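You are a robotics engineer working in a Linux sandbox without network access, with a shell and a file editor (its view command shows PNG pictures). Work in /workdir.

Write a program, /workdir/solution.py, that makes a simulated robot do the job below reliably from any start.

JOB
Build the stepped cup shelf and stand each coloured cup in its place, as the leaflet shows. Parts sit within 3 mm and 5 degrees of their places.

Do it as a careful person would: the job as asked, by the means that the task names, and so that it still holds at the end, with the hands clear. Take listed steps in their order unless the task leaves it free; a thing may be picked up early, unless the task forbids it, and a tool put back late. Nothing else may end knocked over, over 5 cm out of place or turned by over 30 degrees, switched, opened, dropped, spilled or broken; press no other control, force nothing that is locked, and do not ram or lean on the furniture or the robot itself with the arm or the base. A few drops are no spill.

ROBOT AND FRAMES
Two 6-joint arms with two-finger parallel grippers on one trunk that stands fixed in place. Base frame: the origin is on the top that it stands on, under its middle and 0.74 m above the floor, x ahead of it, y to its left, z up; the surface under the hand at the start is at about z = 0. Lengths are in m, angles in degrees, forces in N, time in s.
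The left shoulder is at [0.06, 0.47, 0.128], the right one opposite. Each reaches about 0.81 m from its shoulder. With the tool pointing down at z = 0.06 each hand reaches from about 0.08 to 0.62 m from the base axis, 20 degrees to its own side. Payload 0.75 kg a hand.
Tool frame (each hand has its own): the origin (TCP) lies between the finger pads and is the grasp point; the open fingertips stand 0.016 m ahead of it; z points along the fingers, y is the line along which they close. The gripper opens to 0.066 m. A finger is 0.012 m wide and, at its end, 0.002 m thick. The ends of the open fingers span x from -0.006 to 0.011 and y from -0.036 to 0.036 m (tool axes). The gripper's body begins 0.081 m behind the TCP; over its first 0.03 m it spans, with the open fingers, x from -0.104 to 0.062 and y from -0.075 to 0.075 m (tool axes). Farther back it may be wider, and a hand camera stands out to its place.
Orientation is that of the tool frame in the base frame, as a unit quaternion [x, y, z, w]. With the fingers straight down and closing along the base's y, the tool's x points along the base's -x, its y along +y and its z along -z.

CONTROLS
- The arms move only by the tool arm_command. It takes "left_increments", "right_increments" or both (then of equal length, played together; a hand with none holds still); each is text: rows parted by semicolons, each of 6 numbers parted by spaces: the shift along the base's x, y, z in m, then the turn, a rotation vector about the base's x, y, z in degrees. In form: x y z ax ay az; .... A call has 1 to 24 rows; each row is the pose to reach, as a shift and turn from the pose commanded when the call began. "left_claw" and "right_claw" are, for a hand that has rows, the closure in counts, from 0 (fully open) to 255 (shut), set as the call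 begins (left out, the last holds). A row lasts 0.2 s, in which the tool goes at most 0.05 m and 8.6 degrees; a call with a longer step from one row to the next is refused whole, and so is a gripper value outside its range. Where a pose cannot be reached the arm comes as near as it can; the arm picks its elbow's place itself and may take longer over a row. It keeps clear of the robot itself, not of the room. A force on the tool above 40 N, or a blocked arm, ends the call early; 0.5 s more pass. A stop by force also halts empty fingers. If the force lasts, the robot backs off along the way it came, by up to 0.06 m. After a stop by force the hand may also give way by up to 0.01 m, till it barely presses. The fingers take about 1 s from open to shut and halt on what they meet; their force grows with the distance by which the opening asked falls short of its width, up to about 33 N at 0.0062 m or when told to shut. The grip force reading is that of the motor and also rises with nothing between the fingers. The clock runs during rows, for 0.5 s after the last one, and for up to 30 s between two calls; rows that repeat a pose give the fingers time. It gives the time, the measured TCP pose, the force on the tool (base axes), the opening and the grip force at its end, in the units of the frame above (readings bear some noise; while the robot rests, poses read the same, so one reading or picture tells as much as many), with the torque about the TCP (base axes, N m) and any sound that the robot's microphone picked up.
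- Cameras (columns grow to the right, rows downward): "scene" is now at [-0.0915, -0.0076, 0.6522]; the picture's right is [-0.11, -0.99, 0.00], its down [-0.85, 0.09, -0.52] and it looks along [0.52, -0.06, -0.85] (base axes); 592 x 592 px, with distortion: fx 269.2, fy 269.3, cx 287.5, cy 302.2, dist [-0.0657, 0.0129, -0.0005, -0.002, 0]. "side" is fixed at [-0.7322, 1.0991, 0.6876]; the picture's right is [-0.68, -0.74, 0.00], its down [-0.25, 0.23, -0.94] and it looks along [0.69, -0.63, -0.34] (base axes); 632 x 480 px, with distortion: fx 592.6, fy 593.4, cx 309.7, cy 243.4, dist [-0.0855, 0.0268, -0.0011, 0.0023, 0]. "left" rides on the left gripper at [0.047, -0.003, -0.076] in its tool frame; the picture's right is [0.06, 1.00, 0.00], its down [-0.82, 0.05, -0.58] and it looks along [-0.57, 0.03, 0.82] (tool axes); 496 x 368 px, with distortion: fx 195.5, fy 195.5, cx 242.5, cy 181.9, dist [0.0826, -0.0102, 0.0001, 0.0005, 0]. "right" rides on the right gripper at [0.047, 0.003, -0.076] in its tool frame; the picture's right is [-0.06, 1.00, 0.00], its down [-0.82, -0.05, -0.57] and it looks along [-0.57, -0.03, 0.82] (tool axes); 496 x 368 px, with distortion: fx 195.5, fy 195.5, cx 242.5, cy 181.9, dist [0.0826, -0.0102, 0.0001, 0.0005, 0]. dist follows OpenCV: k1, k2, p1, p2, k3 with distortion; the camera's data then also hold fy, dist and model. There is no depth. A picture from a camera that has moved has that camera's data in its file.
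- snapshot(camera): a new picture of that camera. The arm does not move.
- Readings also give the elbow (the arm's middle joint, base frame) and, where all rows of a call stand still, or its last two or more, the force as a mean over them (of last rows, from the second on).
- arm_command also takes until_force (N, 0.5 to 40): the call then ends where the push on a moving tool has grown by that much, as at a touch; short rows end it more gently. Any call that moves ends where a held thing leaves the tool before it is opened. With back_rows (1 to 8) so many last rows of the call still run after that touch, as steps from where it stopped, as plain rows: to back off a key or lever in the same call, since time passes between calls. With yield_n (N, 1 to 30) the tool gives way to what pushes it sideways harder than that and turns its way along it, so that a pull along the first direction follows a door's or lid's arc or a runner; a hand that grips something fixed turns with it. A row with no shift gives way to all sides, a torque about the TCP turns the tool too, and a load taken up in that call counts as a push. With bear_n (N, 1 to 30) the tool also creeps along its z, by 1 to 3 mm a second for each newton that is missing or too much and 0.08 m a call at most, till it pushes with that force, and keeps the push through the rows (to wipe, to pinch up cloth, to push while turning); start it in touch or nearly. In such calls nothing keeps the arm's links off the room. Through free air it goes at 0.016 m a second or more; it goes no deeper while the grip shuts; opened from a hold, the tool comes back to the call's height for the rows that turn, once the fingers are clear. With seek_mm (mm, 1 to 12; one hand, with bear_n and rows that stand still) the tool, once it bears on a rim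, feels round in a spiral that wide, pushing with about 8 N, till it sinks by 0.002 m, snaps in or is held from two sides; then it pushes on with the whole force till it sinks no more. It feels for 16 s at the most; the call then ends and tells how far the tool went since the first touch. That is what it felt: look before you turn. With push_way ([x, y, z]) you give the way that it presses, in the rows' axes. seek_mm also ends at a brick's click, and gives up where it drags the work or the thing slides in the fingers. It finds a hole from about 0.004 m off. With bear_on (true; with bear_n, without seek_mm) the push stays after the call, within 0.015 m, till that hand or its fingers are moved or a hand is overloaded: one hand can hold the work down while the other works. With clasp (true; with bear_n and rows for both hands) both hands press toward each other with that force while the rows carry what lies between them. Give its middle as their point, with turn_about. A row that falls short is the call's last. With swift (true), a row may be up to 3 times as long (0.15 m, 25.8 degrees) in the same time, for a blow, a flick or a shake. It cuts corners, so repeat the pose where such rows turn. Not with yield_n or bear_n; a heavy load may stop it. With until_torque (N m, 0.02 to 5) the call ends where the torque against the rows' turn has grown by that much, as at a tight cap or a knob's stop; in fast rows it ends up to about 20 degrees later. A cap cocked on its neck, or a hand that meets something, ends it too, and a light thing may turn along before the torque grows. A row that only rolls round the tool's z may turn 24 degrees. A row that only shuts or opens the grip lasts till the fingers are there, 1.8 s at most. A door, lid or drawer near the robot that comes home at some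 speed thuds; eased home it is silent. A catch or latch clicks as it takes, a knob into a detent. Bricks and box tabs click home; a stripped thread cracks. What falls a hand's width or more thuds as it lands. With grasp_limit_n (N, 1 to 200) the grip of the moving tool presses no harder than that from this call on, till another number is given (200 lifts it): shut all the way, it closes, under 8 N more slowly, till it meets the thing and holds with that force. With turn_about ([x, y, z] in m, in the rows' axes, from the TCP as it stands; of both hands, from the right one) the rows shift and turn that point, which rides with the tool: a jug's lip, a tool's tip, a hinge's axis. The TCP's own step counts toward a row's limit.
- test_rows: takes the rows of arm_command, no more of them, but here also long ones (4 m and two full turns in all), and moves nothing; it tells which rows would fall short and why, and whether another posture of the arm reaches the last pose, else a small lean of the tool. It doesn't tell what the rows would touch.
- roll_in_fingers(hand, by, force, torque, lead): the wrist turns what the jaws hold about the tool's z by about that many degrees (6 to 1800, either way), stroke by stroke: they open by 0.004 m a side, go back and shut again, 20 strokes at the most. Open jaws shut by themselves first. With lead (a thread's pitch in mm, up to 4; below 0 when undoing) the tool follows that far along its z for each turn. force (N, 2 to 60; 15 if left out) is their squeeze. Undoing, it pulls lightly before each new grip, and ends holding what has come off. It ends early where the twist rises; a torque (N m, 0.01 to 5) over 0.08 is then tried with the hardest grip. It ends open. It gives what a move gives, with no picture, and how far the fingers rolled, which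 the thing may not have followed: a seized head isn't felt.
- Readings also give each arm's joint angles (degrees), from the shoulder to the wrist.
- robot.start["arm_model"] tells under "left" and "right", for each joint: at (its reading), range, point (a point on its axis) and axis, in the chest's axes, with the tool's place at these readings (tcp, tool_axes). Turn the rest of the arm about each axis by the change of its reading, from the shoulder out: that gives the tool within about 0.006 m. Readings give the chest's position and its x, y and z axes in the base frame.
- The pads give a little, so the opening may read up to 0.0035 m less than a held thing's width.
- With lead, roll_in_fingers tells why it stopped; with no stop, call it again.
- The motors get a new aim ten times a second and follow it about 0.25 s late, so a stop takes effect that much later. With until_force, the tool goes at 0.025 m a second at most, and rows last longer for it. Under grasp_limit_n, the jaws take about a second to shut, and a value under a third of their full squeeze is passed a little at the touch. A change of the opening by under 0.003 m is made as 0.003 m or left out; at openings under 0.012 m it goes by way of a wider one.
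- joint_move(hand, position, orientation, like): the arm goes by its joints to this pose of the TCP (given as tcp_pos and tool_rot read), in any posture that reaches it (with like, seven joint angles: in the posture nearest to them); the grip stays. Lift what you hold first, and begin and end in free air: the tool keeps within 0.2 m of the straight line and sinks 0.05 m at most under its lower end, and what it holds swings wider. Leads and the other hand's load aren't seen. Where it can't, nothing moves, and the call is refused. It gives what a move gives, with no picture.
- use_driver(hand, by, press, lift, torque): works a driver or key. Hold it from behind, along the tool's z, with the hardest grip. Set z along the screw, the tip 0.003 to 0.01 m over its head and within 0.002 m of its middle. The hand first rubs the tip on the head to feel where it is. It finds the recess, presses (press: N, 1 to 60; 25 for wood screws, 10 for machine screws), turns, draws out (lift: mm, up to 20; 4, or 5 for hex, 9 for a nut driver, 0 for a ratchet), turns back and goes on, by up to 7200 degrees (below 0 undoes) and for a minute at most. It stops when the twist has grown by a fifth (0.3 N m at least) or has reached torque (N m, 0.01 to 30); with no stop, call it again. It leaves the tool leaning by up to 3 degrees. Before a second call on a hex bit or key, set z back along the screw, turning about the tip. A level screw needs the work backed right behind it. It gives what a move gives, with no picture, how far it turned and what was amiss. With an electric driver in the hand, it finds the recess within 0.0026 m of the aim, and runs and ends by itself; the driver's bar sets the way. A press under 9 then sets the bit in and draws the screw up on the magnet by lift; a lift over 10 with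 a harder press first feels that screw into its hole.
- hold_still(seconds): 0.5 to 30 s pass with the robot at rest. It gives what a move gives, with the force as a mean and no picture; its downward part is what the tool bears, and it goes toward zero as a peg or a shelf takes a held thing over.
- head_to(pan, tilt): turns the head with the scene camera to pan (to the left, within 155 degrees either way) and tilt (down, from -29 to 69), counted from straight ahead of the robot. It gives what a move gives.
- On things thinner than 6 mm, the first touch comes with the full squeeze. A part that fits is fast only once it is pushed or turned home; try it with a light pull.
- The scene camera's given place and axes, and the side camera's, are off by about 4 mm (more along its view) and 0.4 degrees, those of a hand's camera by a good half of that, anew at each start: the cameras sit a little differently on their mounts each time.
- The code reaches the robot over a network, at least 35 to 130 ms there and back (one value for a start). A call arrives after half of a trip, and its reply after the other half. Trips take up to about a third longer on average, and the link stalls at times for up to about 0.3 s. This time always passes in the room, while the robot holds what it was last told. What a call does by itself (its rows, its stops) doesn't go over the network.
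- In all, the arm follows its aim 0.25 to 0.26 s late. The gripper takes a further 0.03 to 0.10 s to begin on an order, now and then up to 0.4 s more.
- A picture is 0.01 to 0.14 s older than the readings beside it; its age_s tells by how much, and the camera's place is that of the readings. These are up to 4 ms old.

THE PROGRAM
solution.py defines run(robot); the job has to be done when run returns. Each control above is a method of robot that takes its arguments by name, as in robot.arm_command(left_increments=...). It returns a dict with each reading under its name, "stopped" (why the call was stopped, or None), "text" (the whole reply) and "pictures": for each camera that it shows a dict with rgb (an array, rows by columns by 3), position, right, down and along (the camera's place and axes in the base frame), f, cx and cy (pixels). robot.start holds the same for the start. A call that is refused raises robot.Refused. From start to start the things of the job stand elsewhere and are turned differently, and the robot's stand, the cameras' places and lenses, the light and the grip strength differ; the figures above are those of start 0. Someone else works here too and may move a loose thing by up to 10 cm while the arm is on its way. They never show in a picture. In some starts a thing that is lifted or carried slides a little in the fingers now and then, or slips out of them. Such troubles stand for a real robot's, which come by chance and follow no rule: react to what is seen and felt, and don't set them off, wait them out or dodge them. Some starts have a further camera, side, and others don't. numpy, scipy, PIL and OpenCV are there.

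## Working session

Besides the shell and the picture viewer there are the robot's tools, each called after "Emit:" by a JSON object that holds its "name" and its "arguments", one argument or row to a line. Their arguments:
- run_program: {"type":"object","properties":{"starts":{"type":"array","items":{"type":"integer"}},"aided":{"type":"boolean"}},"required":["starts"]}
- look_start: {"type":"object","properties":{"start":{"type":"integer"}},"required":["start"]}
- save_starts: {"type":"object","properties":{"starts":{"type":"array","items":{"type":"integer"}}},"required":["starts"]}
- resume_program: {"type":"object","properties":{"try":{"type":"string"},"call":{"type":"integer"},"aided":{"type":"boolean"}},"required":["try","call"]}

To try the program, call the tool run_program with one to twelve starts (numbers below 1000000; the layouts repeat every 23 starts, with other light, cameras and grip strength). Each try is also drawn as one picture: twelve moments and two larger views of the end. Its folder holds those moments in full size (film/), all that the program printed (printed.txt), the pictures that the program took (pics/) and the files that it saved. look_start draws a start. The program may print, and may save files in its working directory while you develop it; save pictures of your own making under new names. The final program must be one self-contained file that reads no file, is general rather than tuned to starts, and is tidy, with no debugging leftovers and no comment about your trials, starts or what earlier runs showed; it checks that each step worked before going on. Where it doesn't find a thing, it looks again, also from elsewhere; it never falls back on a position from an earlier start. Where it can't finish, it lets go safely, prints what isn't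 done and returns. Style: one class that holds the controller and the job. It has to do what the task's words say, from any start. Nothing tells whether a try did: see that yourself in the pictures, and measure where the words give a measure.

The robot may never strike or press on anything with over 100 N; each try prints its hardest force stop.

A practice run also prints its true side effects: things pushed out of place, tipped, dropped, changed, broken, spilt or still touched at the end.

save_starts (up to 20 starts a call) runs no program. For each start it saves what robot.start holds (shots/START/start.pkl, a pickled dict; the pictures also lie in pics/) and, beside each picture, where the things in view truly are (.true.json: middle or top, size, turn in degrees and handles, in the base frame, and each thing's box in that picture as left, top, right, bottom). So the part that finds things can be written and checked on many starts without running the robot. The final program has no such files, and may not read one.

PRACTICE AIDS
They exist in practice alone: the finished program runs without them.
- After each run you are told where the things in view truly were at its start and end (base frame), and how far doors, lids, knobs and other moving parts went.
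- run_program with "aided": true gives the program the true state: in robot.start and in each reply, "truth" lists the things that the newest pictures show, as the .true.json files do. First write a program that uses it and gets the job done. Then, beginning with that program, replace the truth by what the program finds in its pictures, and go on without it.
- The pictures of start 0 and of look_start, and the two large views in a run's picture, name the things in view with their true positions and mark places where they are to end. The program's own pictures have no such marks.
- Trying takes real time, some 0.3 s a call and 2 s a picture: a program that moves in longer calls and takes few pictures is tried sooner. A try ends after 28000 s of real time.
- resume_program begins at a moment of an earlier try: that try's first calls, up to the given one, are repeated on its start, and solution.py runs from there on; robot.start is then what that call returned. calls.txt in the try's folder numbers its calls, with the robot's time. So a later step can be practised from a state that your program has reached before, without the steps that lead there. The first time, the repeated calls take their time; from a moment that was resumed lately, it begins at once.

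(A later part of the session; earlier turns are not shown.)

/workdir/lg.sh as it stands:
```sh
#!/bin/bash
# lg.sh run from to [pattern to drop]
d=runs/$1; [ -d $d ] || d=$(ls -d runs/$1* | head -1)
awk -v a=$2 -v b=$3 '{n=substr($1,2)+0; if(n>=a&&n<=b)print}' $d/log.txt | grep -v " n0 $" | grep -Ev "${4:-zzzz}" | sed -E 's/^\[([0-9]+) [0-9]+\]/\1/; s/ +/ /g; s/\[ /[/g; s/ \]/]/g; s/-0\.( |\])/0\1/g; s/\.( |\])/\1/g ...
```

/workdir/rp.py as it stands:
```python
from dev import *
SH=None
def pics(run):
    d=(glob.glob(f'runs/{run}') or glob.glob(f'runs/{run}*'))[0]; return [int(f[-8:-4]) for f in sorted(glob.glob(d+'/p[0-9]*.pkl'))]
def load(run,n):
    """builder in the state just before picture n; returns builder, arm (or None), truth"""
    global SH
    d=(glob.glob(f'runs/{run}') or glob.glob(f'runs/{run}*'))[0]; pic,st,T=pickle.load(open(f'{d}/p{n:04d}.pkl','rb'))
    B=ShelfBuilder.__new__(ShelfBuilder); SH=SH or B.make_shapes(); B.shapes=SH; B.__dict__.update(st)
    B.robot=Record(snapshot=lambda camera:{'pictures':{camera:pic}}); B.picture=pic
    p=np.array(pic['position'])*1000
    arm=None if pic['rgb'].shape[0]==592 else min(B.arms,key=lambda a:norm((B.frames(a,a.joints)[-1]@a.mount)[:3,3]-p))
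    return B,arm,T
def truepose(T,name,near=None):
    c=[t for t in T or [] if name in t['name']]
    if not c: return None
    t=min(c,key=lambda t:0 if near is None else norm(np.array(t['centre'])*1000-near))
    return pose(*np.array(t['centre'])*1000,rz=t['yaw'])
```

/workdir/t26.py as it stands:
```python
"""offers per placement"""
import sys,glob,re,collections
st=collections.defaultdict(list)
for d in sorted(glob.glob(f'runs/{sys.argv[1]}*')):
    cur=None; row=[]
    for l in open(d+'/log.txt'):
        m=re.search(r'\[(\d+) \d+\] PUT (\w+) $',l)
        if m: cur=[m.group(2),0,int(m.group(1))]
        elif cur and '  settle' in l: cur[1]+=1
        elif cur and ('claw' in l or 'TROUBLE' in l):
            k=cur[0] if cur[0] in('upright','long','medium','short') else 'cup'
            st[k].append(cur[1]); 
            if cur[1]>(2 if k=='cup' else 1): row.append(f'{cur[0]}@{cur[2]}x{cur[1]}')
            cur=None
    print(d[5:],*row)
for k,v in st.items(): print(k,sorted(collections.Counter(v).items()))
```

Emit:
{"name": "run_program", "arguments": {
  "starts": [48,56,59,60,61,62,63,64,65,66,67,68],
  "aided": true
}}

```text
start 48: the program ran to its end; ended at 1150 s after 579 calls; force stops 0; side effects: none; picture: runs/027_start48/film.png
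truly, at the start (base frame, m): shelf plinth middle [0.34, -0.05, 0.012], turned -90.0 degrees; shelf upright middle [0.419, 0.323, 0.044], turned -90.0 degrees; shelf upright middle [0.419, 0.273, 0.044], turned -90.0 degrees; shelf upright middle [0.42, 0.223, 0.044], turned -90.0 degrees; glazed cup middle [0.214, 0.182, 0.015], turned 175.0 degrees; glazed cup middle [-0.006, 0.097, 0.015], turned -128.0 degrees; long shelf board middle [0.381, -0.35, 0.018], turned -5.0 degrees; shelf upright middle [0.42, 0.173, 0.044], turned -90.0 degrees; shelf upright middle [0.507, 0.323, 0.044], turned -90.0 degrees; shelf upright middle [0.507, 0.273, 0.044], turned -90.0 degrees; glazed cup middle [0.162, 0.079, 0.015], turned 103.0 degrees; glazed cup middle [0.288, 0.193, 0.015], turned -131.0 degrees; medium shelf board middle [0.283, -0.567, 0.006], turned 19.0 degrees; shelf upright middle [0.508, 0.223, 0.044], turned -90.0 degrees; shelf upright middle [0.508, 0.173, 0.044], turned -90.0 degrees; glazed cup middle [0.45, 0.032, 0.015], turned 71.0 degrees
truly, at the end (base frame, m): shelf plinth middle [0.209, 0.029, 0.012], turned -88.0 degrees; shelf upright middle [0.214, -0.082, 0.12], turned 92.0 degrees; shelf upright middle [0.215, -0.103, 0.052], turned 92.0 degrees; shelf upright middle [0.208, 0.059, 0.052], turned -88.0 degrees; glazed cup middle [0.206, 0.11, 0.039], turned 163.0 degrees; glazed cup middle [0.212, -0.022, 0.039], turned -95.0 degrees; long shelf board middle [0.209, 0.028, 0.086], turned -88.0 degrees; shelf upright middle [0.204, 0.161, 0.052], turned 92.0 degrees; shelf upright middle [0.209, 0.036, 0.188], turned -88.0 degrees; shelf upright middle [0.206, 0.116, 0.188], turned -88.0 degrees; glazed cup middle [0.207, 0.074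, 0.107], turned 108.0 degrees; glazed cup middle [0.212, -0.036, 0.107], turned -83.0 degrees; medium shelf board middle [0.209, 0.028, 0.154], turned -88.0 degrees; shelf upright middle [0.21, 0.008, 0.12], turned -88.0 degrees; shelf upright middle [0.205, 0.138, 0.12], turned -88.0 degrees; glazed cup middle [0.212, -0.036, 0.175], turned 29.0 degrees
The shelf is built and the cups stand in their places.
worst cup 1.0 wood 1.2 tilt 0 built 17
calls 579 t 1149.9

start 56: the program ran to its end; ended at 1258 s after 575 calls; force stops 0; side effects: none; picture: runs/027_start56/film.png
truly, at the start (base frame, m): shelf plinth middle [0.348, -0.148, 0.012], turned -88.0 degrees; shelf upright middle [0.337, 0.287, 0.044], turned -91.0 degrees; shelf upright middle [0.337, 0.237, 0.044], turned -91.0 degrees; shelf upright middle [0.336, 0.187, 0.044], turned -91.0 degrees; glazed cup middle [0.579, 0.299, 0.015], turned -179.0 degrees; glazed cup middle [0.189, 0.089, 0.015], turned 101.0 degrees; long shelf board middle [0.355, -0.475, 0.018], turned 0.0 degrees; shelf upright middle [0.336, 0.137, 0.044], turned -91.0 degrees; shelf upright middle [0.425, 0.286, 0.044], turned -91.0 degrees; shelf upright middle [0.425, 0.236, 0.044], turned -91.0 degrees; glazed cup middle [0.145, -0.157, 0.015], turned -55.0 degrees; glazed cup middle [0.23, -0.134, 0.015], turned -120.0 degrees; medium shelf board middle [0.263, -0.65, 0.006], turned 125.0 degrees; shelf upright middle [0.424, 0.186, 0.044], turned -91.0 degrees; shelf upright middle [0.424, 0.136, 0.044], turned -91.0 degrees; glazed cup middle [0.461, -0.072, 0.015], turned 23.0 degrees
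truly, at the end (base frame, m): shelf plinth middle [0.203, 0.03, 0.012], turned -89.0 degrees; shelf upright middle [0.205, -0.081, 0.12], turned 91.0 degrees; shelf upright middle [0.202, 0.139, 0.12], turned 91.0 degrees; shelf upright middle [0.203, 0.059, 0.052], turned 91.0 degrees; glazed cup middle [0.202, 0.11, 0.039], turned 122.0 degrees; glazed cup middle [0.203, -0.021, 0.039], turned 13.0 degrees; long shelf board middle [0.203, 0.029, 0.086], turned -89.0 degrees; shelf upright middle [0.201, 0.161, 0.052], turned 91.0 degrees; shelf upright middle [0.203, 0.037, 0.188], turned 90.0 degrees; shelf upright middle [0.202, 0.117, 0.188], turned 91.0 degrees; glazed cup middle [0.203, 0.075, 0.107], turned -130.0 degrees; glazed cup middle [0.205, -0.036, 0.107], turned 138.0 degrees; medium shelf board middle [0.203, 0.029, 0.154], turned -89.0 degrees; shelf upright middle [0.203, 0.009, 0.12], turned -89.0 degrees; shelf upright middle [0.205, -0.103, 0.052], turned -89.0 degrees; glazed cup middle [0.203, -0.035, 0.175], turned 52.0 degrees
[208] build 4 a finger came down on something beside blue part
The shelf is built and the cups stand in their places.
worst cup 1.5 wood 1.1 tilt 0 built 17
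calls 575 t 1257.6

start 59: the program ran to its end; ended at 1185 s after 601 calls; force stops 0; side effects: none; picture: runs/027_start59/film.png
truly, at the start (base frame, m): shelf plinth middle [0.236, -0.097, 0.012], turned -2.0 degrees; shelf upright middle [0.336, 0.411, 0.044], turned -111.0 degrees; shelf upright middle [0.318, 0.364, 0.044], turned -111.0 degrees; shelf upright middle [0.3, 0.317, 0.044], turned -111.0 degrees; glazed cup middle [0.512, 0.298, 0.015], turned -130.0 degrees; glazed cup middle [0.038, 0.086, 0.015], turned 178.0 degrees; long shelf board middle [0.338, -0.31, 0.018], turned 1.0 degrees; shelf upright middle [0.282, 0.271, 0.044], turned -111.0 degrees; shelf upright middle [0.418, 0.379, 0.044], turned -111.0 degrees; shelf upright middle [0.4, 0.332, 0.044], turned -111.0 degrees; glazed cup middle [0.301, 0.141, 0.015], turned 8.0 degrees; glazed cup middle [0.193, 0.039, 0.015], turned 174.0 degrees; medium shelf board middle [0.452, -0.488, 0.006], turned -102.0 degrees; shelf upright middle [0.382, 0.286, 0.044], turned -111.0 degrees; shelf upright middle [0.364, 0.239, 0.044], turned -111.0 degrees; glazed cup middle [0.043, 0.252, 0.015], turned 179.0 degrees
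truly, at the end (base frame, m): shelf plinth middle [0.195, 0.028, 0.012], turned -87.0 degrees; shelf upright middle [0.192, 0.115, 0.188], turned -87.0 degrees; shelf upright middle [0.197, 0.007, 0.12], turned -87.0 degrees; shelf upright middle [0.203, -0.104, 0.052], turned -87.0 degrees; glazed cup middle [0.191, 0.109, 0.039], turned 144.0 degrees; glazed cup middle [0.198, -0.023, 0.039], turned -163.0 degrees; long shelf board middle [0.196, 0.028, 0.086], turned -87.0 degrees; shelf upright middle [0.189, 0.16, 0.052], turned -87.0 degrees; shelf upright middle [0.196, 0.035, 0.188], turned -87.0 degrees; shelf upright middle [0.202, -0.082, 0.12], turned 93.0 degrees; glazed cup middle [0.193, 0.072, 0.107], turned 12.0 degrees; glazed cup middle [0.199, -0.038, 0.107], turned -169.0 degrees; medium shelf board middle [0.196, 0.027, 0.154], turned -87.0 degrees; shelf upright middle [0.19, 0.137, 0.12], turned 93.0 degrees; shelf upright middle [0.194, 0.058, 0.052], turned 93.0 degrees; glazed cup middle [0.2, -0.037, 0.175], turned -72.0 degrees
The shelf is built and the cups stand in their places.
worst cup 1.7 wood 1.7 tilt 0 built 17
calls 601 t 1184.6

start 60: the program ran to its end; ended at 1145 s after 574 calls; force stops 0; side effects: none; picture: runs/027_start60/film.png
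truly, at the start (base frame, m): shelf plinth middle [0.344, 0.023, 0.012], turned -91.0 degrees; shelf upright middle [0.36, 0.374, 0.044], turned -90.0 degrees; shelf upright middle [0.36, 0.324, 0.044], turned -90.0 degrees; shelf upright middle [0.36, 0.274, 0.044], turned -90.0 degrees; glazed cup middle [0.094, 0.293, 0.015], turned -80.0 degrees; glazed cup middle [0.256, 0.221, 0.015], turned -6.0 degrees; long shelf board middle [0.306, -0.223, 0.018], turned -11.0 degrees; shelf upright middle [0.36, 0.224, 0.044], turned -90.0 degrees; shelf upright middle [0.448, 0.373, 0.044], turned -90.0 degrees; shelf upright middle [0.448, 0.323, 0.044], turned -90.0 degrees; glazed cup middle [0.242, 0.464, 0.015], turned 1.0 degrees; glazed cup middle [0.455, 0.074, 0.015], turned -15.0 degrees; medium shelf board middle [0.381, -0.482, 0.006], turned -83.0 degrees; shelf upright middle [0.448, 0.273, 0.044], turned -90.0 degrees; shelf upright middle [0.448, 0.223, 0.044], turned -90.0 degrees; glazed cup middle [0.073, 0.207, 0.015], turned 99.0 degrees
truly, at the end (base frame, m): shelf plinth middle [0.207, 0.031, 0.012], turned -88.0 degrees; shelf upright middle [0.211, -0.079, 0.12], turned 92.0 degrees; shelf upright middle [0.205, 0.141, 0.12], turned 92.0 degrees; shelf upright middle [0.207, 0.061, 0.052], turned 92.0 degrees; glazed cup middle [0.206, 0.113, 0.039], turned -57.0 degrees; glazed cup middle [0.209, -0.02, 0.039], turned -5.0 degrees; long shelf board middle [0.208, 0.031, 0.086], turned -88.0 degrees; shelf upright middle [0.204, 0.163, 0.052], turned 92.0 degrees; shelf upright middle [0.208, 0.038, 0.188], turned 92.0 degrees; shelf upright middle [0.206, 0.118, 0.188], turned 91.0 degrees; glazed cup middle [0.207, 0.076, 0.107],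 turned -56.0 degrees; glazed cup middle [0.21, -0.033, 0.107], turned -42.0 degrees; medium shelf board middle [0.208, 0.031, 0.154], turned -88.0 degrees; shelf upright middle [0.209, 0.011, 0.12], turned -88.0 degrees; shelf upright middle [0.212, -0.101, 0.052], turned -88.0 degrees; glazed cup middle [0.21, -0.034, 0.175], turned 26.0 degrees
[250] build 5 right arm has stopped short: stopped in row 6 (right hand): held thing
The shelf is built and the cups stand in their places.
worst cup 1.7 wood 1.6 tilt 0 built 17
calls 574 t 1145.0

start 61: the program ran to its end; ended at 1405 s after 661 calls; force stops 0; side effects: none; picture: runs/027_start61/film.png
truly, at the start (base frame, m): shelf plinth middle [0.302, 0.041, 0.012], turned 94.0 degrees; shelf upright middle [0.363, 0.438, 0.044], turned -82.0 degrees; shelf upright middle [0.37, 0.389, 0.044], turned -82.0 degrees; shelf upright middle [0.377, 0.339, 0.044], turned -82.0 degrees; glazed cup middle [0.187, 0.292, 0.015], turned -126.0 degrees; glazed cup middle [0.103, 0.303, 0.015], turned 111.0 degrees; long shelf board middle [0.447, -0.272, 0.015], turned -178.0 degrees; shelf upright middle [0.384, 0.29, 0.044], turned -82.0 degrees; shelf upright middle [0.451, 0.45, 0.044], turned -82.0 degrees; shelf upright middle [0.457, 0.401, 0.044], turned -82.0 degrees; glazed cup middle [0.186, -0.041, 0.015], turned -11.0 degrees; glazed cup middle [0.162, 0.031, 0.015], turned -17.0 degrees; medium shelf board middle [0.349, -0.349, 0.018], turned -3.0 degrees; shelf upright middle [0.464, 0.351, 0.044], turned -82.0 degrees; shelf upright middle [0.471, 0.302, 0.044], turned -82.0 degrees; glazed cup middle [0.118, 0.123, 0.015], turned 69.0 degrees
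truly, at the end (base frame, m): shelf plinth middle [0.21, 0.05, 0.012], turned 88.0 degrees; shelf upright middle [0.214, 0.16, 0.12], turned -92.0 degrees; shelf upright middle [0.208, -0.06, 0.12], turned 88.0 degrees; shelf upright middle [0.21, 0.02, 0.052], turned 88.0 degrees; glazed cup middle [0.208, -0.031, 0.039], turned -143.0 degrees; glazed cup middle [0.213, 0.1, 0.039], turned 112.0 degrees; long shelf board middle [0.211, 0.05, 0.086], turned 88.0 degrees; shelf upright middle [0.207, -0.082, 0.052], turned 88.0 degrees; shelf upright middle [0.211, 0.041, 0.188], turned 88.0 degrees; shelf upright middle [0.208, -0.039, 0.188], turned 88.0 degrees; glazed cup middle [0.209, 0.005, 0.107], turned -10.0 degrees; glazed cup middle [0.213, 0.114, 0.107], turned -30.0 degrees; medium shelf board middle [0.211, 0.049, 0.154], turned 88.0 degrees; shelf upright middle [0.211, 0.069, 0.12], turned 88.0 degrees; shelf upright middle [0.215, 0.182, 0.052], turned -92.0 degrees; glazed cup middle [0.213, 0.114, 0.175], turned 114.0 degrees
[495] build 11 left arm has stopped short: stopped in row 6 (left hand): held thing l
The shelf is built and the cups stand in their places.
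worst cup 1.9 wood 1.6 tilt 0 built 17
calls 661 t 1404.7

start 62: the program ran to its end; ended at 1087 s after 618 calls; force stops 0; side effects: none; picture: runs/027_start62/film.png
truly, at the start (base frame, m): shelf plinth middle [0.22, 0.026, 0.012], turned 103.0 degrees; shelf upright middle [0.419, 0.355, 0.044], turned -84.0 degrees; shelf upright middle [0.425, 0.306, 0.044], turned -84.0 degrees; shelf upright middle [0.43, 0.256, 0.044], turned -84.0 degrees; glazed cup middle [0.45, -0.026, 0.015], turned 44.0 degrees; glazed cup middle [0.305, 0.273, 0.015], turned 155.0 degrees; long shelf board middle [0.257, -0.309, 0.018], turned -5.0 degrees; shelf upright middle [0.436, 0.206, 0.044], turned -84.0 degrees; shelf upright middle [0.507, 0.365, 0.044], turned -84.0 degrees; shelf upright middle [0.512, 0.316, 0.044], turned -84.0 degrees; glazed cup middle [0.204, 0.388, 0.015], turned -66.0 degrees; glazed cup middle [0.35, 0.101, 0.015], turned -13.0 degrees; medium shelf board middle [0.395, -0.544, 0.006], turned 155.0 degrees; shelf upright middle [0.518, 0.266, 0.044], turned -84.0 degrees; shelf upright middle [0.523, 0.216, 0.044], turned -84.0 degrees; glazed cup middle [0.199, 0.271, 0.015], turned -80.0 degrees
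truly, at the end (base frame, m): shelf plinth middle [0.2, 0.043, 0.012], turned 90.0 degrees; shelf upright middle [0.199, 0.062, 0.12], turned -90.0 degrees; shelf upright middle [0.2, 0.175, 0.052], turned -90.0 degrees; shelf upright middle [0.199, 0.013, 0.052], turned -90.0 degrees; glazed cup middle [0.2, -0.038, 0.039], turned 72.0 degrees; glazed cup middle [0.2, 0.094, 0.039], turned 126.0 degrees; long shelf board middle [0.199, 0.042, 0.086], turned 90.0 degrees; shelf upright middle [0.199, -0.089, 0.052], turned -90.0 degrees; shelf upright middle [0.199, 0.034, 0.188], turned -90.0 degrees; shelf upright middle [0.199, -0.046, 0.188], turned -90.0 degrees; glazed cup middle [0.199, -0.003, 0.107], turned -111.0 degrees; glazed cup middle [0.199, 0.106, 0.107], turned -28.0 degrees; medium shelf board middle [0.199, 0.042, 0.154], turned 90.0 degrees; shelf upright middle [0.199, 0.152, 0.12], turned -90.0 degrees; shelf upright middle [0.199, -0.068, 0.12], turned -90.0 degrees; glazed cup middle [0.199, 0.108, 0.175], turned -95.0 degrees
The shelf is built and the cups stand in their places.
worst cup 2.4 wood 1.7 tilt 0 built 17
calls 618 t 1087.3

start 63: the program ran to its end; ended at 1204 s after 590 calls; force stops 0; side effects: none; picture: runs/027_start63/film.png
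truly, at the start (base frame, m): shelf plinth middle [0.292, 0.042, 0.012], turned -86.0 degrees; shelf upright middle [0.411, 0.436, 0.044], turned -94.0 degrees; shelf upright middle [0.408, 0.386, 0.044], turned -94.0 degrees; shelf upright middle [0.405, 0.336, 0.044], turned -94.0 degrees; glazed cup middle [0.158, 0.131, 0.015], turned -165.0 degrees; glazed cup middle [0.371, 0.529, 0.015], turned -140.0 degrees; long shelf board middle [0.366, -0.266, 0.018], turned 12.0 degrees; shelf upright middle [0.402, 0.286, 0.044], turned -94.0 degrees; shelf upright middle [0.499, 0.43, 0.044], turned -94.0 degrees; shelf upright middle [0.496, 0.381, 0.044], turned -94.0 degrees; glazed cup middle [0.197, 0.359, 0.015], turned -169.0 degrees; glazed cup middle [0.304, 0.334, 0.015], turned 31.0 degrees; medium shelf board middle [0.349, -0.412, 0.016], turned -139.0 degrees; shelf upright middle [0.493, 0.331, 0.044], turned -94.0 degrees; shelf upright middle [0.489, 0.281, 0.044], turned -94.0 degrees; glazed cup middle [0.222, 0.283, 0.015], turned 31.0 degrees
truly, at the end (base frame, m): shelf plinth middle [0.205, 0.027, 0.012], turned -90.0 degrees; shelf upright middle [0.205, 0.116, 0.188], turned -90.0 degrees; shelf upright middle [0.205, 0.137, 0.12], turned -90.0 degrees; shelf upright middle [0.205, 0.057, 0.052], turned -90.0 degrees; glazed cup middle [0.204, 0.109, 0.039], turned 132.0 degrees; glazed cup middle [0.206, 0.076, 0.243], turned 128.0 degrees; long shelf board middle [0.205, 0.027, 0.086], turned -90.0 degrees; shelf upright middle [0.204, 0.159, 0.052], turned -90.0 degrees; shelf upright middle [0.206, 0.036, 0.188], turned 90.0 degrees; shelf upright middle [0.206, -0.083, 0.12], turned -90.0 degrees; glazed cup middle [0.205,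 0.072, 0.107], turned 149.0 degrees; glazed cup middle [0.205, -0.037, 0.107], turned 76.0 degrees; medium shelf board middle [0.205, 0.027, 0.154], turned -90.0 degrees; shelf upright middle [0.205, 0.007, 0.12], turned -90.0 degrees; shelf upright middle [0.205, -0.105, 0.052], turned -90.0 degrees; glazed cup middle [0.206, -0.037, 0.175], turned 92.0 degrees
The shelf is built and the cups stand in their places.
worst cup 1.6 wood 1.4 tilt 0 built 17
calls 590 t 1204.1

start 64: the program ran to its end; ended at 1080 s after 513 calls; force stops 0; side effects: none; picture: runs/027_start64/film.png
truly, at the start (base frame, m): shelf plinth middle [0.245, -0.153, 0.012], turned 3.0 degrees; shelf upright middle [0.401, 0.324, 0.044], turned -89.0 degrees; shelf upright middle [0.402, 0.274, 0.044], turned -89.0 degrees; shelf upright middle [0.403, 0.224, 0.044], turned -89.0 degrees; glazed cup middle [0.27, 0.442, 0.015], turned 124.0 degrees; glazed cup middle [0.188, 0.09, 0.015], turned 133.0 degrees; long shelf board middle [0.365, -0.408, 0.018], turned 2.0 degrees; shelf upright middle [0.404, 0.174, 0.044], turned -89.0 degrees; shelf upright middle [0.489, 0.326, 0.044], turned -89.0 degrees; shelf upright middle [0.49, 0.276, 0.044], turned -89.0 degrees; glazed cup middle [0.281, 0.069, 0.015], turned -30.0 degrees; glazed cup middle [0.345, -0.036, 0.015], turned -116.0 degrees; medium shelf board middle [0.314, -0.518, 0.017], turned -6.0 degrees; shelf upright middle [0.491, 0.226, 0.044], turned -89.0 degrees; shelf upright middle [0.491, 0.176, 0.044], turned -89.0 degrees; glazed cup middle [0.446, 0.448, 0.015], turned -45.0 degrees
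truly, at the end (base frame, m): shelf plinth middle [0.159, 0.026, 0.012], turned -83.0 degrees; shelf upright middle [0.162, 0.006, 0.12], turned 97.0 degrees; shelf upright middle [0.176, -0.105, 0.052], turned -83.0 degrees; shelf upright middle [0.155, 0.056, 0.052], turned -83.0 degrees; glazed cup middle [0.148, 0.106, 0.039], turned 57.0 degrees; glazed cup middle [0.166, -0.024, 0.039], turned 79.0 degrees; long shelf board middle [0.159, 0.026, 0.086], turned -83.0 degrees; shelf upright middle [0.142, 0.157, 0.052], turned -83.0 degrees; shelf upright middle [0.158, 0.034, 0.188], turned -83.0 degrees; shelf upright middle [0.148, 0.113, 0.188], turned -82.0 degrees; glazed cup middle [0.154, 0.071, 0.107], turned -83.0 degrees; glazed cup middle [0.168, -0.038, 0.107], turned -139.0 degrees; medium shelf board middle [0.159, 0.026, 0.154], turned -82.0 degrees; shelf upright middle [0.174, -0.083, 0.12], turned -83.0 degrees; shelf upright middle [0.145, 0.135, 0.12], turned -82.0 degrees; glazed cup middle [0.168, -0.037, 0.175], turned -55.0 degrees
The shelf is built and the cups stand in their places.
worst cup 1.6 wood 0.8 tilt 0 built 17
calls 513 t 1079.7

start 65: the program ran to its end; ended at 1197 s after 784 calls; force stops 0; side effects: none; picture: runs/027_start65/film.png
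truly, at the start (base frame, m): shelf plinth middle [0.33, -0.02, 0.012], turned 180.0 degrees; shelf upright middle [0.366, 0.435, 0.044], turned -91.0 degrees; shelf upright middle [0.365, 0.385, 0.044], turned -91.0 degrees; shelf upright middle [0.364, 0.335, 0.044], turned -91.0 degrees; glazed cup middle [0.624, 0.342, 0.015], turned -134.0 degrees; glazed cup middle [0.329, 0.544, 0.015], turned 66.0 degrees; long shelf board middle [0.251, -0.25, 0.018], turned 5.0 degrees; shelf upright middle [0.363, 0.285, 0.044], turned -91.0 degrees; shelf upright middle [0.454, 0.433, 0.044], turned -91.0 degrees; shelf upright middle [0.453, 0.383, 0.044], turned -91.0 degrees; glazed cup middle [0.421, 0.106, 0.015], turned 48.0 degrees; glazed cup middle [0.253, 0.093, 0.015], turned -39.0 degrees; medium shelf board middle [0.51, -0.409, 0.006], turned 180.0 degrees; shelf upright middle [0.452, 0.333, 0.044], turned -91.0 degrees; shelf upright middle [0.451, 0.283, 0.044], turned -91.0 degrees; glazed cup middle [0.216, 0.353, 0.015], turned 180.0 degrees
truly, at the end (base frame, m): shelf plinth middle [0.207, 0.053, 0.012], turned 90.0 degrees; shelf upright middle [0.208, -0.036, 0.188], turned -90.0 degrees; shelf upright middle [0.207, -0.058, 0.12], turned -90.0 degrees; shelf upright middle [0.207, 0.023, 0.052], turned -90.0 degrees; glazed cup middle [0.206, -0.028, 0.039], turned 150.0 degrees; glazed cup middle [0.208, 0.005, 0.243], turned 35.0 degrees; long shelf board middle [0.207, 0.052, 0.086], turned 90.0 degrees; shelf upright middle [0.207, -0.079, 0.052], turned -90.0 degrees; shelf upright middle [0.208, 0.044, 0.188], turned 90.0 degrees; shelf upright middle [0.208, 0.162, 0.12], turned 90.0 degrees; glazed cup middle [0.207, 0.007,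 0.107], turned 19.0 degrees; glazed cup middle [0.208, 0.117, 0.107], turned -99.0 degrees; medium shelf board middle [0.208, 0.052, 0.154], turned 90.0 degrees; shelf upright middle [0.208, 0.072, 0.12], turned 90.0 degrees; shelf upright middle [0.208, 0.185, 0.052], turned 90.0 degrees; glazed cup middle [0.208, 0.117, 0.175], turned 150.0 degrees
The shelf is built and the cups stand in their places.
worst cup 1.4 wood 1.5 tilt 0 built 17
calls 784 t 1196.6

start 66: the program ran to its end; ended at 1159 s after 559 calls; force stops 0; side effects: none; picture: runs/027_start66/film.png
truly, at the start (base frame, m): shelf plinth middle [0.352, -0.029, 0.012], turned -90.0 degrees; shelf upright middle [0.396, 0.325, 0.044], turned -90.0 degrees; shelf upright middle [0.396, 0.275, 0.044], turned -90.0 degrees; shelf upright middle [0.396, 0.225, 0.044], turned -90.0 degrees; glazed cup middle [0.254, 0.026, 0.015], turned 89.0 degrees; glazed cup middle [0.293, 0.413, 0.015], turned 130.0 degrees; long shelf board middle [0.19, -0.179, 0.006], turned 85.0 degrees; shelf upright middle [0.396, 0.175, 0.044], turned -90.0 degrees; shelf upright middle [0.484, 0.325, 0.044], turned -90.0 degrees; shelf upright middle [0.484, 0.275, 0.044], turned -90.0 degrees; glazed cup middle [0.188, 0.02, 0.015], turned 1.0 degrees; glazed cup middle [0.444, 0.066, 0.015], turned -81.0 degrees; medium shelf board middle [0.482, -0.492, 0.006], turned -135.0 degrees; shelf upright middle [0.484, 0.225, 0.044], turned -90.0 degrees; shelf upright middle [0.484, 0.175, 0.044], turned -90.0 degrees; glazed cup middle [0.133, 0.308, 0.015], turned -7.0 degrees
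truly, at the end (base frame, m): shelf plinth middle [0.217, 0.03, 0.012], turned -83.0 degrees; shelf upright middle [0.23, -0.08, 0.12], turned 96.0 degrees; shelf upright middle [0.232, -0.101, 0.052], turned -83.0 degrees; shelf upright middle [0.213, 0.059, 0.052], turned 97.0 degrees; glazed cup middle [0.208, 0.11, 0.039], turned 83.0 degrees; glazed cup middle [0.213, 0.078, 0.243], turned 106.0 degrees; long shelf board middle [0.217, 0.029, 0.086], turned -83.0 degrees; shelf upright middle [0.201, 0.161, 0.052], turned 97.0 degrees; shelf upright middle [0.217, 0.038, 0.188], turned -83.0 degrees; shelf upright middle [0.207, 0.117, 0.188], turned -83.0 degrees; glazed cup middle [0.212, 0.075, 0.107], turned 10.0 degrees; glazed cup middle [0.225, -0.035, 0.107], turned -104.0 degrees; medium shelf board middle [0.218, 0.03, 0.154], turned -83.0 degrees; shelf upright middle [0.22, 0.01, 0.12], turned -83.0 degrees; shelf upright middle [0.204, 0.139, 0.12], turned -83.0 degrees; glazed cup middle [0.225, -0.035, 0.175], turned 89.0 degrees
The shelf is built and the cups stand in their places.
worst cup 1.7 wood 1.0 tilt 0 built 17
calls 559 t 1158.9

start 67: the program ran to its end; ended at 1262 s after 645 calls; force stops 0; side effects: none; picture: runs/027_start67/film.png
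truly, at the start (base frame, m): shelf plinth middle [0.348, 0.069, 0.012], turned -90.0 degrees; shelf upright middle [0.42, 0.445, 0.044], turned -92.0 degrees; shelf upright middle [0.419, 0.395, 0.044], turned -92.0 degrees; shelf upright middle [0.417, 0.345, 0.044], turned -92.0 degrees; glazed cup middle [0.282, 0.386, 0.015], turned 133.0 degrees; glazed cup middle [0.204, 0.31, 0.015], turned -62.0 degrees; long shelf board middle [0.408, -0.254, 0.018], turned -4.0 degrees; shelf upright middle [0.416, 0.295, 0.044], turned -92.0 degrees; shelf upright middle [0.508, 0.442, 0.044], turned -92.0 degrees; shelf upright middle [0.506, 0.392, 0.044], turned -92.0 degrees; glazed cup middle [0.211, 0.553, 0.015], turned 115.0 degrees; glazed cup middle [0.458, -0.058, 0.015], turned 100.0 degrees; medium shelf board middle [0.52, -0.441, 0.006], turned -11.0 degrees; shelf upright middle [0.505, 0.342, 0.044], turned -92.0 degrees; shelf upright middle [0.504, 0.292, 0.044], turned -92.0 degrees; glazed cup middle [0.273, 0.296, 0.015], turned 92.0 degrees
truly, at the end (base frame, m): shelf plinth middle [0.2, 0.03, 0.012], turned -89.0 degrees; shelf upright middle [0.203, -0.081, 0.12], turned -89.0 degrees; shelf upright middle [0.199, 0.139, 0.12], turned -89.0 degrees; shelf upright middle [0.2, 0.06, 0.052], turned -89.0 degrees; glazed cup middle [0.199, 0.111, 0.039], turned 45.0 degrees; glazed cup middle [0.201, 0.077, 0.243], turned -93.0 degrees; long shelf board middle [0.201, 0.029, 0.086], turned -89.0 degrees; shelf upright middle [0.199, 0.162, 0.052], turned -89.0 degrees; shelf upright middle [0.201, 0.037, 0.188], turned -89.0 degrees; shelf upright middle [0.2, 0.117, 0.188], turned -89.0 degrees; glazed cup middle [0.2, 0.074, 0.107],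 turned 47.0 degrees; glazed cup middle [0.201, -0.037, 0.107], turned 131.0 degrees; medium shelf board middle [0.201, 0.029, 0.154], turned -89.0 degrees; shelf upright middle [0.201, 0.009, 0.12], turned -89.0 degrees; shelf upright middle [0.203, -0.102, 0.052], turned -89.0 degrees; glazed cup middle [0.202, -0.036, 0.175], turned 136.0 degrees
[391] build 10 yellow part has turned too far in fingers
The shelf is built and the cups stand in their places.
worst cup 2.0 wood 1.8 tilt 0 built 17
calls 645 t 1261.8

start 68: the program ran to its end; ended at 1421 s after 711 calls; force stops 0; side effects: none; picture: runs/027_start68/film.png
truly, at the start (base frame, m): shelf plinth middle [0.351, -0.121, 0.012], turned -91.0 degrees; shelf upright middle [0.396, 0.225, 0.044], turned -90.0 degrees; shelf upright middle [0.396, 0.175, 0.044], turned -90.0 degrees; shelf upright middle [0.396, 0.125, 0.044], turned -90.0 degrees; glazed cup middle [0.197, 0.326, 0.015], turned 48.0 degrees; glazed cup middle [0.41, 0.335, 0.015], turned -46.0 degrees; long shelf board middle [0.223, -0.24, 0.006], turned 97.0 degrees; shelf upright middle [0.396, 0.075, 0.044], turned -90.0 degrees; shelf upright middle [0.484, 0.225, 0.044], turned -90.0 degrees; shelf upright middle [0.484, 0.175, 0.044], turned -90.0 degrees; glazed cup middle [0.168, -0.045, 0.015], turned 25.0 degrees; glazed cup middle [0.224, 0.073, 0.015], turned 17.0 degrees; medium shelf board middle [0.459, -0.586, 0.006], turned 89.0 degrees; shelf upright middle [0.484, 0.125, 0.044], turned -90.0 degrees; shelf upright middle [0.484, 0.075, 0.044], turned -90.0 degrees; glazed cup middle [0.275, 0.17, 0.015], turned -101.0 degrees
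truly, at the end (base frame, m): shelf plinth middle [0.184, 0.029, 0.012], turned -88.0 degrees; shelf upright middle [0.18, 0.139, 0.12], turned 92.0 degrees; shelf upright middle [0.189, -0.103, 0.052], turned 92.0 degrees; shelf upright middle [0.183, 0.059, 0.052], turned 92.0 degrees; glazed cup middle [0.181, 0.11, 0.039], turned 19.0 degrees; glazed cup middle [0.184, 0.078, 0.243], turned -74.0 degrees; long shelf board middle [0.184, 0.029, 0.086], turned -88.0 degrees; shelf upright middle [0.179, 0.161, 0.052], turned 92.0 degrees; shelf upright middle [0.184, 0.037, 0.188], turned -88.0 degrees; shelf upright middle [0.182, 0.117, 0.188], turned -88.0 degrees; glazed cup middle [0.183, 0.074, 0.107], turned 86.0 degrees; glazed cup middle [0.187, -0.035, 0.107], turned -164.0 degrees; medium shelf board middle [0.185, 0.029, 0.154], turned -88.0 degrees; shelf upright middle [0.189, -0.081, 0.12], turned -88.0 degrees; shelf upright middle [0.185, 0.009, 0.12], turned -88.0 degrees; glazed cup middle [0.188, -0.035, 0.175], turned -39.0 degrees
[149] make_ short part has moved
The shelf is built and the cups stand in their places.
worst cup 2.1 wood 1.2 tilt 0 built 17
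calls 711 t 1420.6
```

```bash
cd /workdir; cp -r src src_027; export OMP_NUM_THREADS=1 OPENBLAS_NUM_THREADS=1; python3 t26.py 027 | tr '\n' ';'; echo; python3 t29.py 027; cat t29.py;  ./lg.sh 027_start67 380 400 "measure|plinth true|settle" | cut -c1-130
```

```text
027_start48;027_start56;027_start59;027_start60;027_start61 upright@379x2;027_start62;027_start63 upright@275x2 upright@452x3;027_start64 upright@79x2;027_start65;027_start66;027_start67;027_start68 upright@189x4;upright [(1, 91), (2, 3), (3, 1), (4, 1)];cup [(0, 1), (1, 77)];long [(1, 12)];medium [(1, 12)];short [(1, 12)];
start48 wL -0.0,0.7/0.1,0.1 | bL -0.2,0.6/-0.0,1.5 | gL -0.1,0.1/0.1,-0.4 | yL -0.6,-0.3/-0.0,0.3 | rL -1.0,0.3/0.1,-0.1
start56 wR -0.2,-0.9/-0.0,-0.8 | bL! -1.5,0.2/-1.0,0.2 | bL 0.7,0.1/1.0,0.0 | gR -0.4,0.7/1.0,1.2 | yR -0.6,-0.2/0.0,0.5 | rR -1.0,-0.9/-0.0,-0.7
start59 wL -0.1,-0.1/0.1,-0.0 | bL 0.2,-0.1/-0.1,0.8 | gL 0.3,-0.1/1.1,-0.3 | yL 0.2,0.7/1.0,0.7 | rL -0.8,0.8/0.2,1.0
start60 wL 0.3,0.0/0.0,0.7 | bL -0.4,0.5/-1.0,1.0 | gL -1.2,0.3/-0.9,1.6 | yL -0.8,0.6/0.0,1.0 | rL -0.7,-0.4/0.0,0.8
start61 wL -0.6,-0.9/-1.0,-2.6 | bL 0.5,0.0/-0.0,1.3 | gL -0.1,-0.2/0.0,-2.6 | yR 0.6,0.5/-0.0,0.6 | rL 0.1,-1.0/-1.0,-2.3
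start62 wL 0.3,-0.1/-0.0,-0.2 | bR -0.2,-0.3/0.0,0.3 | gL -1.0,-0.3/-2.0,1.0 | yL -0.6,0.0/-1.0,0.9 | rL 0.6,0.3/-0.0,1.1
start63 bL -0.3,-0.4/-1.0,0.7 | gL -0.9,-0.1/-1.0,-1.1 | yL 0.2,0.4/0.0,0.9 | rL -0.8,0.6/-1.0,-0.4 | wL -0.5,0.4/-1.0,2.0
start64 wL -0.5,0.5/-0.5,0.5 | bL 0.3,-0.1/0.2,-0.7 | gL -0.4,0.2/-0.4,0.7 | yL -0.1,0.1/-0.3,0.9 | rL -1.0,0.7/-1.4,0.7
start65 bL 0.3,0.4/-0.0,0.4 | gL -0.2,-0.1/-1.0,-0.5 | yL -0.6,0.2/-1.0,-0.3 | rL 0.5,0.1/-1.0,-0.5 | wL 1.3,-0.1/0.0,-1.3
start66 bL -0.1,0.6/0.5,-0.3 | gL -0.7,0.4/0.5,0.9 | yL -1.0,0.3/-0.3,-0.1 | rL -0.3,0.2/0.5,1.1 | wL -0.3,0.7/-0.2,1.1
start67 bL -0.3,-0.5/-0.0,-0.2 | gR 1.3,-0.3/2.0,0.3 | yL 0.5,-0.1/1.0,0.6 | rL! -1.7,0.6/0.0,2.2 | rR 0.0,-0.1/1.0,1.2 | wL -0.3,-0.2/1.0,1.3
start68 bL! 0.4,-1.4/-0.1,-1.8 | bR -0.3,0.4/-0.1,-0.1 | gL -0.8,-0.2/-0.9,0.5 | yL -0.7,0.1/-0.0,-0.3 | rL -0.9,0.6/-0.9,1.5 | wL! -1.5,-0.5/-1.0,0.8 | wL -1.3,0.1/-1.0,2.0
64 est mean [-0.3  0.1] sd [0.6 0.5] true mean [-0.2  0.3] sd [0.7 1.0] true-est [0.1 0.2] [0.7 0.8]
# cups: measured seat error vs truth (shelf frame)
import re
from rp import *
np.set_printoptions(precision=1,suppress=True,floatmode='fixed')
A=[]
for d in sorted(glob.glob(f'runs/{sys.argv[1]}*')):
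    L=open(d+'/log.txt').read().split('\n'); out=[]
    for i,l in enumerate(L):
        m=re.match(r'\[(\d+) \d+\] SITS (blue|red|green|yellow|white) (\w+) \[(.*)\]',l)
        if not m: continue
        n=int(m[1]); est=np.array(m[4].split(),float)
        if not glob.glob(f"{d}/p{n:04d}.pkl"): continue
        B,arm,T=load(d[5:]+"/",n)
        if not T: continue
        part=min([p for p in B.parts if p.kind==m[2] and p.step is not None],key=lambda p:norm(p.pose[:3,3]-B.tool(arm)[:3,3]))
        # plinth truth averaged with the fine yaw estimate
        P=truepose(T,'plinth')
        c=truepose(T,'cup',part.pose[:3,3])
        if P is None or norm((c-part.pose)[:3,3])>12: continue
        P=pose(*P[:3,3],rz=heading(B.plinth.pose))
        e=moved(inv(P@B.seat(part.step)),c[:3,3]); A.append(np.r_[est[:2],e[:2]])
        out.append(f"{m[2][0]}{arm.name[0].upper()}{'' if m[3]=='True' else '!'} {est[0]:.1f},{est[1]:.1f}/{e[0]:.1f},{e[1]:.1f}")
    print(d[9:],' | '.join(out))
A=np.array(A); print(len(A),'est mean',A[:,:2].mean(0),'sd',A[:,:2].std(0),'true mean',A[:,2:].mean(0),'sd',A[:,2:].std(0),'true-est',(A[:,2:]-A[:,:2]).mean(0),(A[:,2:]-A[:,:2]).std(0))
380 look left shelf False d3 off [-1.1 -0.2 0.3 2.5 -2.4 1.3 0 0.3 -1.2 0.3 0 -0.1] w65.9
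380 fit yellow 1 m0.55 n81 [0.1 -0.1 -0.8 0 0.1 0]
382 follow 1 miss [1.6 -2.1] F [0.8 -1.1 2.2]
383 claw (0, 14) w36.6 f 12.7
384 follow 1 miss [0.7 0.7] F [0.9 -0.1 -3.3]
384 PUT yellow 
387 travel left [205.9 75.2 160.3] room 31
389 fit yellow 1 m0.44 n110 [-0.1 -0.2 4.3 -0.6 -0.2 0]
389 fit yellow 1 m0.51 n110 [-0.3 -0.8 4.5 -2.5 0.2 0]
389 fit yellow 1 m0.49 n111 [0.1 -0.4 12.2 -1.4 -0.3 0]
389 fit yellow 1 m0.30 n103 [3 -0.5 17.8 -1.2 0.4 0]
389 fit yellow 1 m0.12 n90 [4.1 -0.1 6.3 0 0.3 0]
389 fit plinth 11 m0.53 n335 [0.9 -0.1 0.4 0 -0.6 -0.1]
389 fit short 1 m0.45 n9 [-1 0.2 0 0 0 0]
389 look left shelf True d7 off [-1.1 -0.2 0.3 2.5 -2.3 1.3 -0.3 0.2 -1.3 0.3 0 0] w35.9
389 held true-est [1.3 -6.7 0] yaw 12/-59.4 tilt 3/0.6
391 fit yellow 1 m0.50 n110 [-0.1 -0.2 0.1 -0.6 0.1 0]
391 fit plinth 11 m0.50 n337 [0.4 0.2 0.1 -0.1 -0.3 -0.1]
391 look left shelf True d3 off [-1.1 -0.2 0.4 2.5 -2.3 1.3 -0.2 0.1 -1.5 0.2 0 0] w35.9
391 held true-est [1.1 -5.9 0.2] yaw 12/-59.3 tilt 3/0.6
391 TROUBLE the yellow part has turned too far in the fingers
391 RECOVER
392 follow 1 miss [1.3 1] F [0.6 -0.2 -2.9]
392 TAKE BACK yellow
395 travel left [217.6 555.7 67] room 36
396 follow 1 miss [1.3 -0.8] F [0.4 -1.2 7.6]
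397 claw (66,) w63.6 f 0.1
398 follow 1 miss [0.7 1.4] F [-0.2 0.9 -3.5]
398 ===== build_in 10 cpu 66
```

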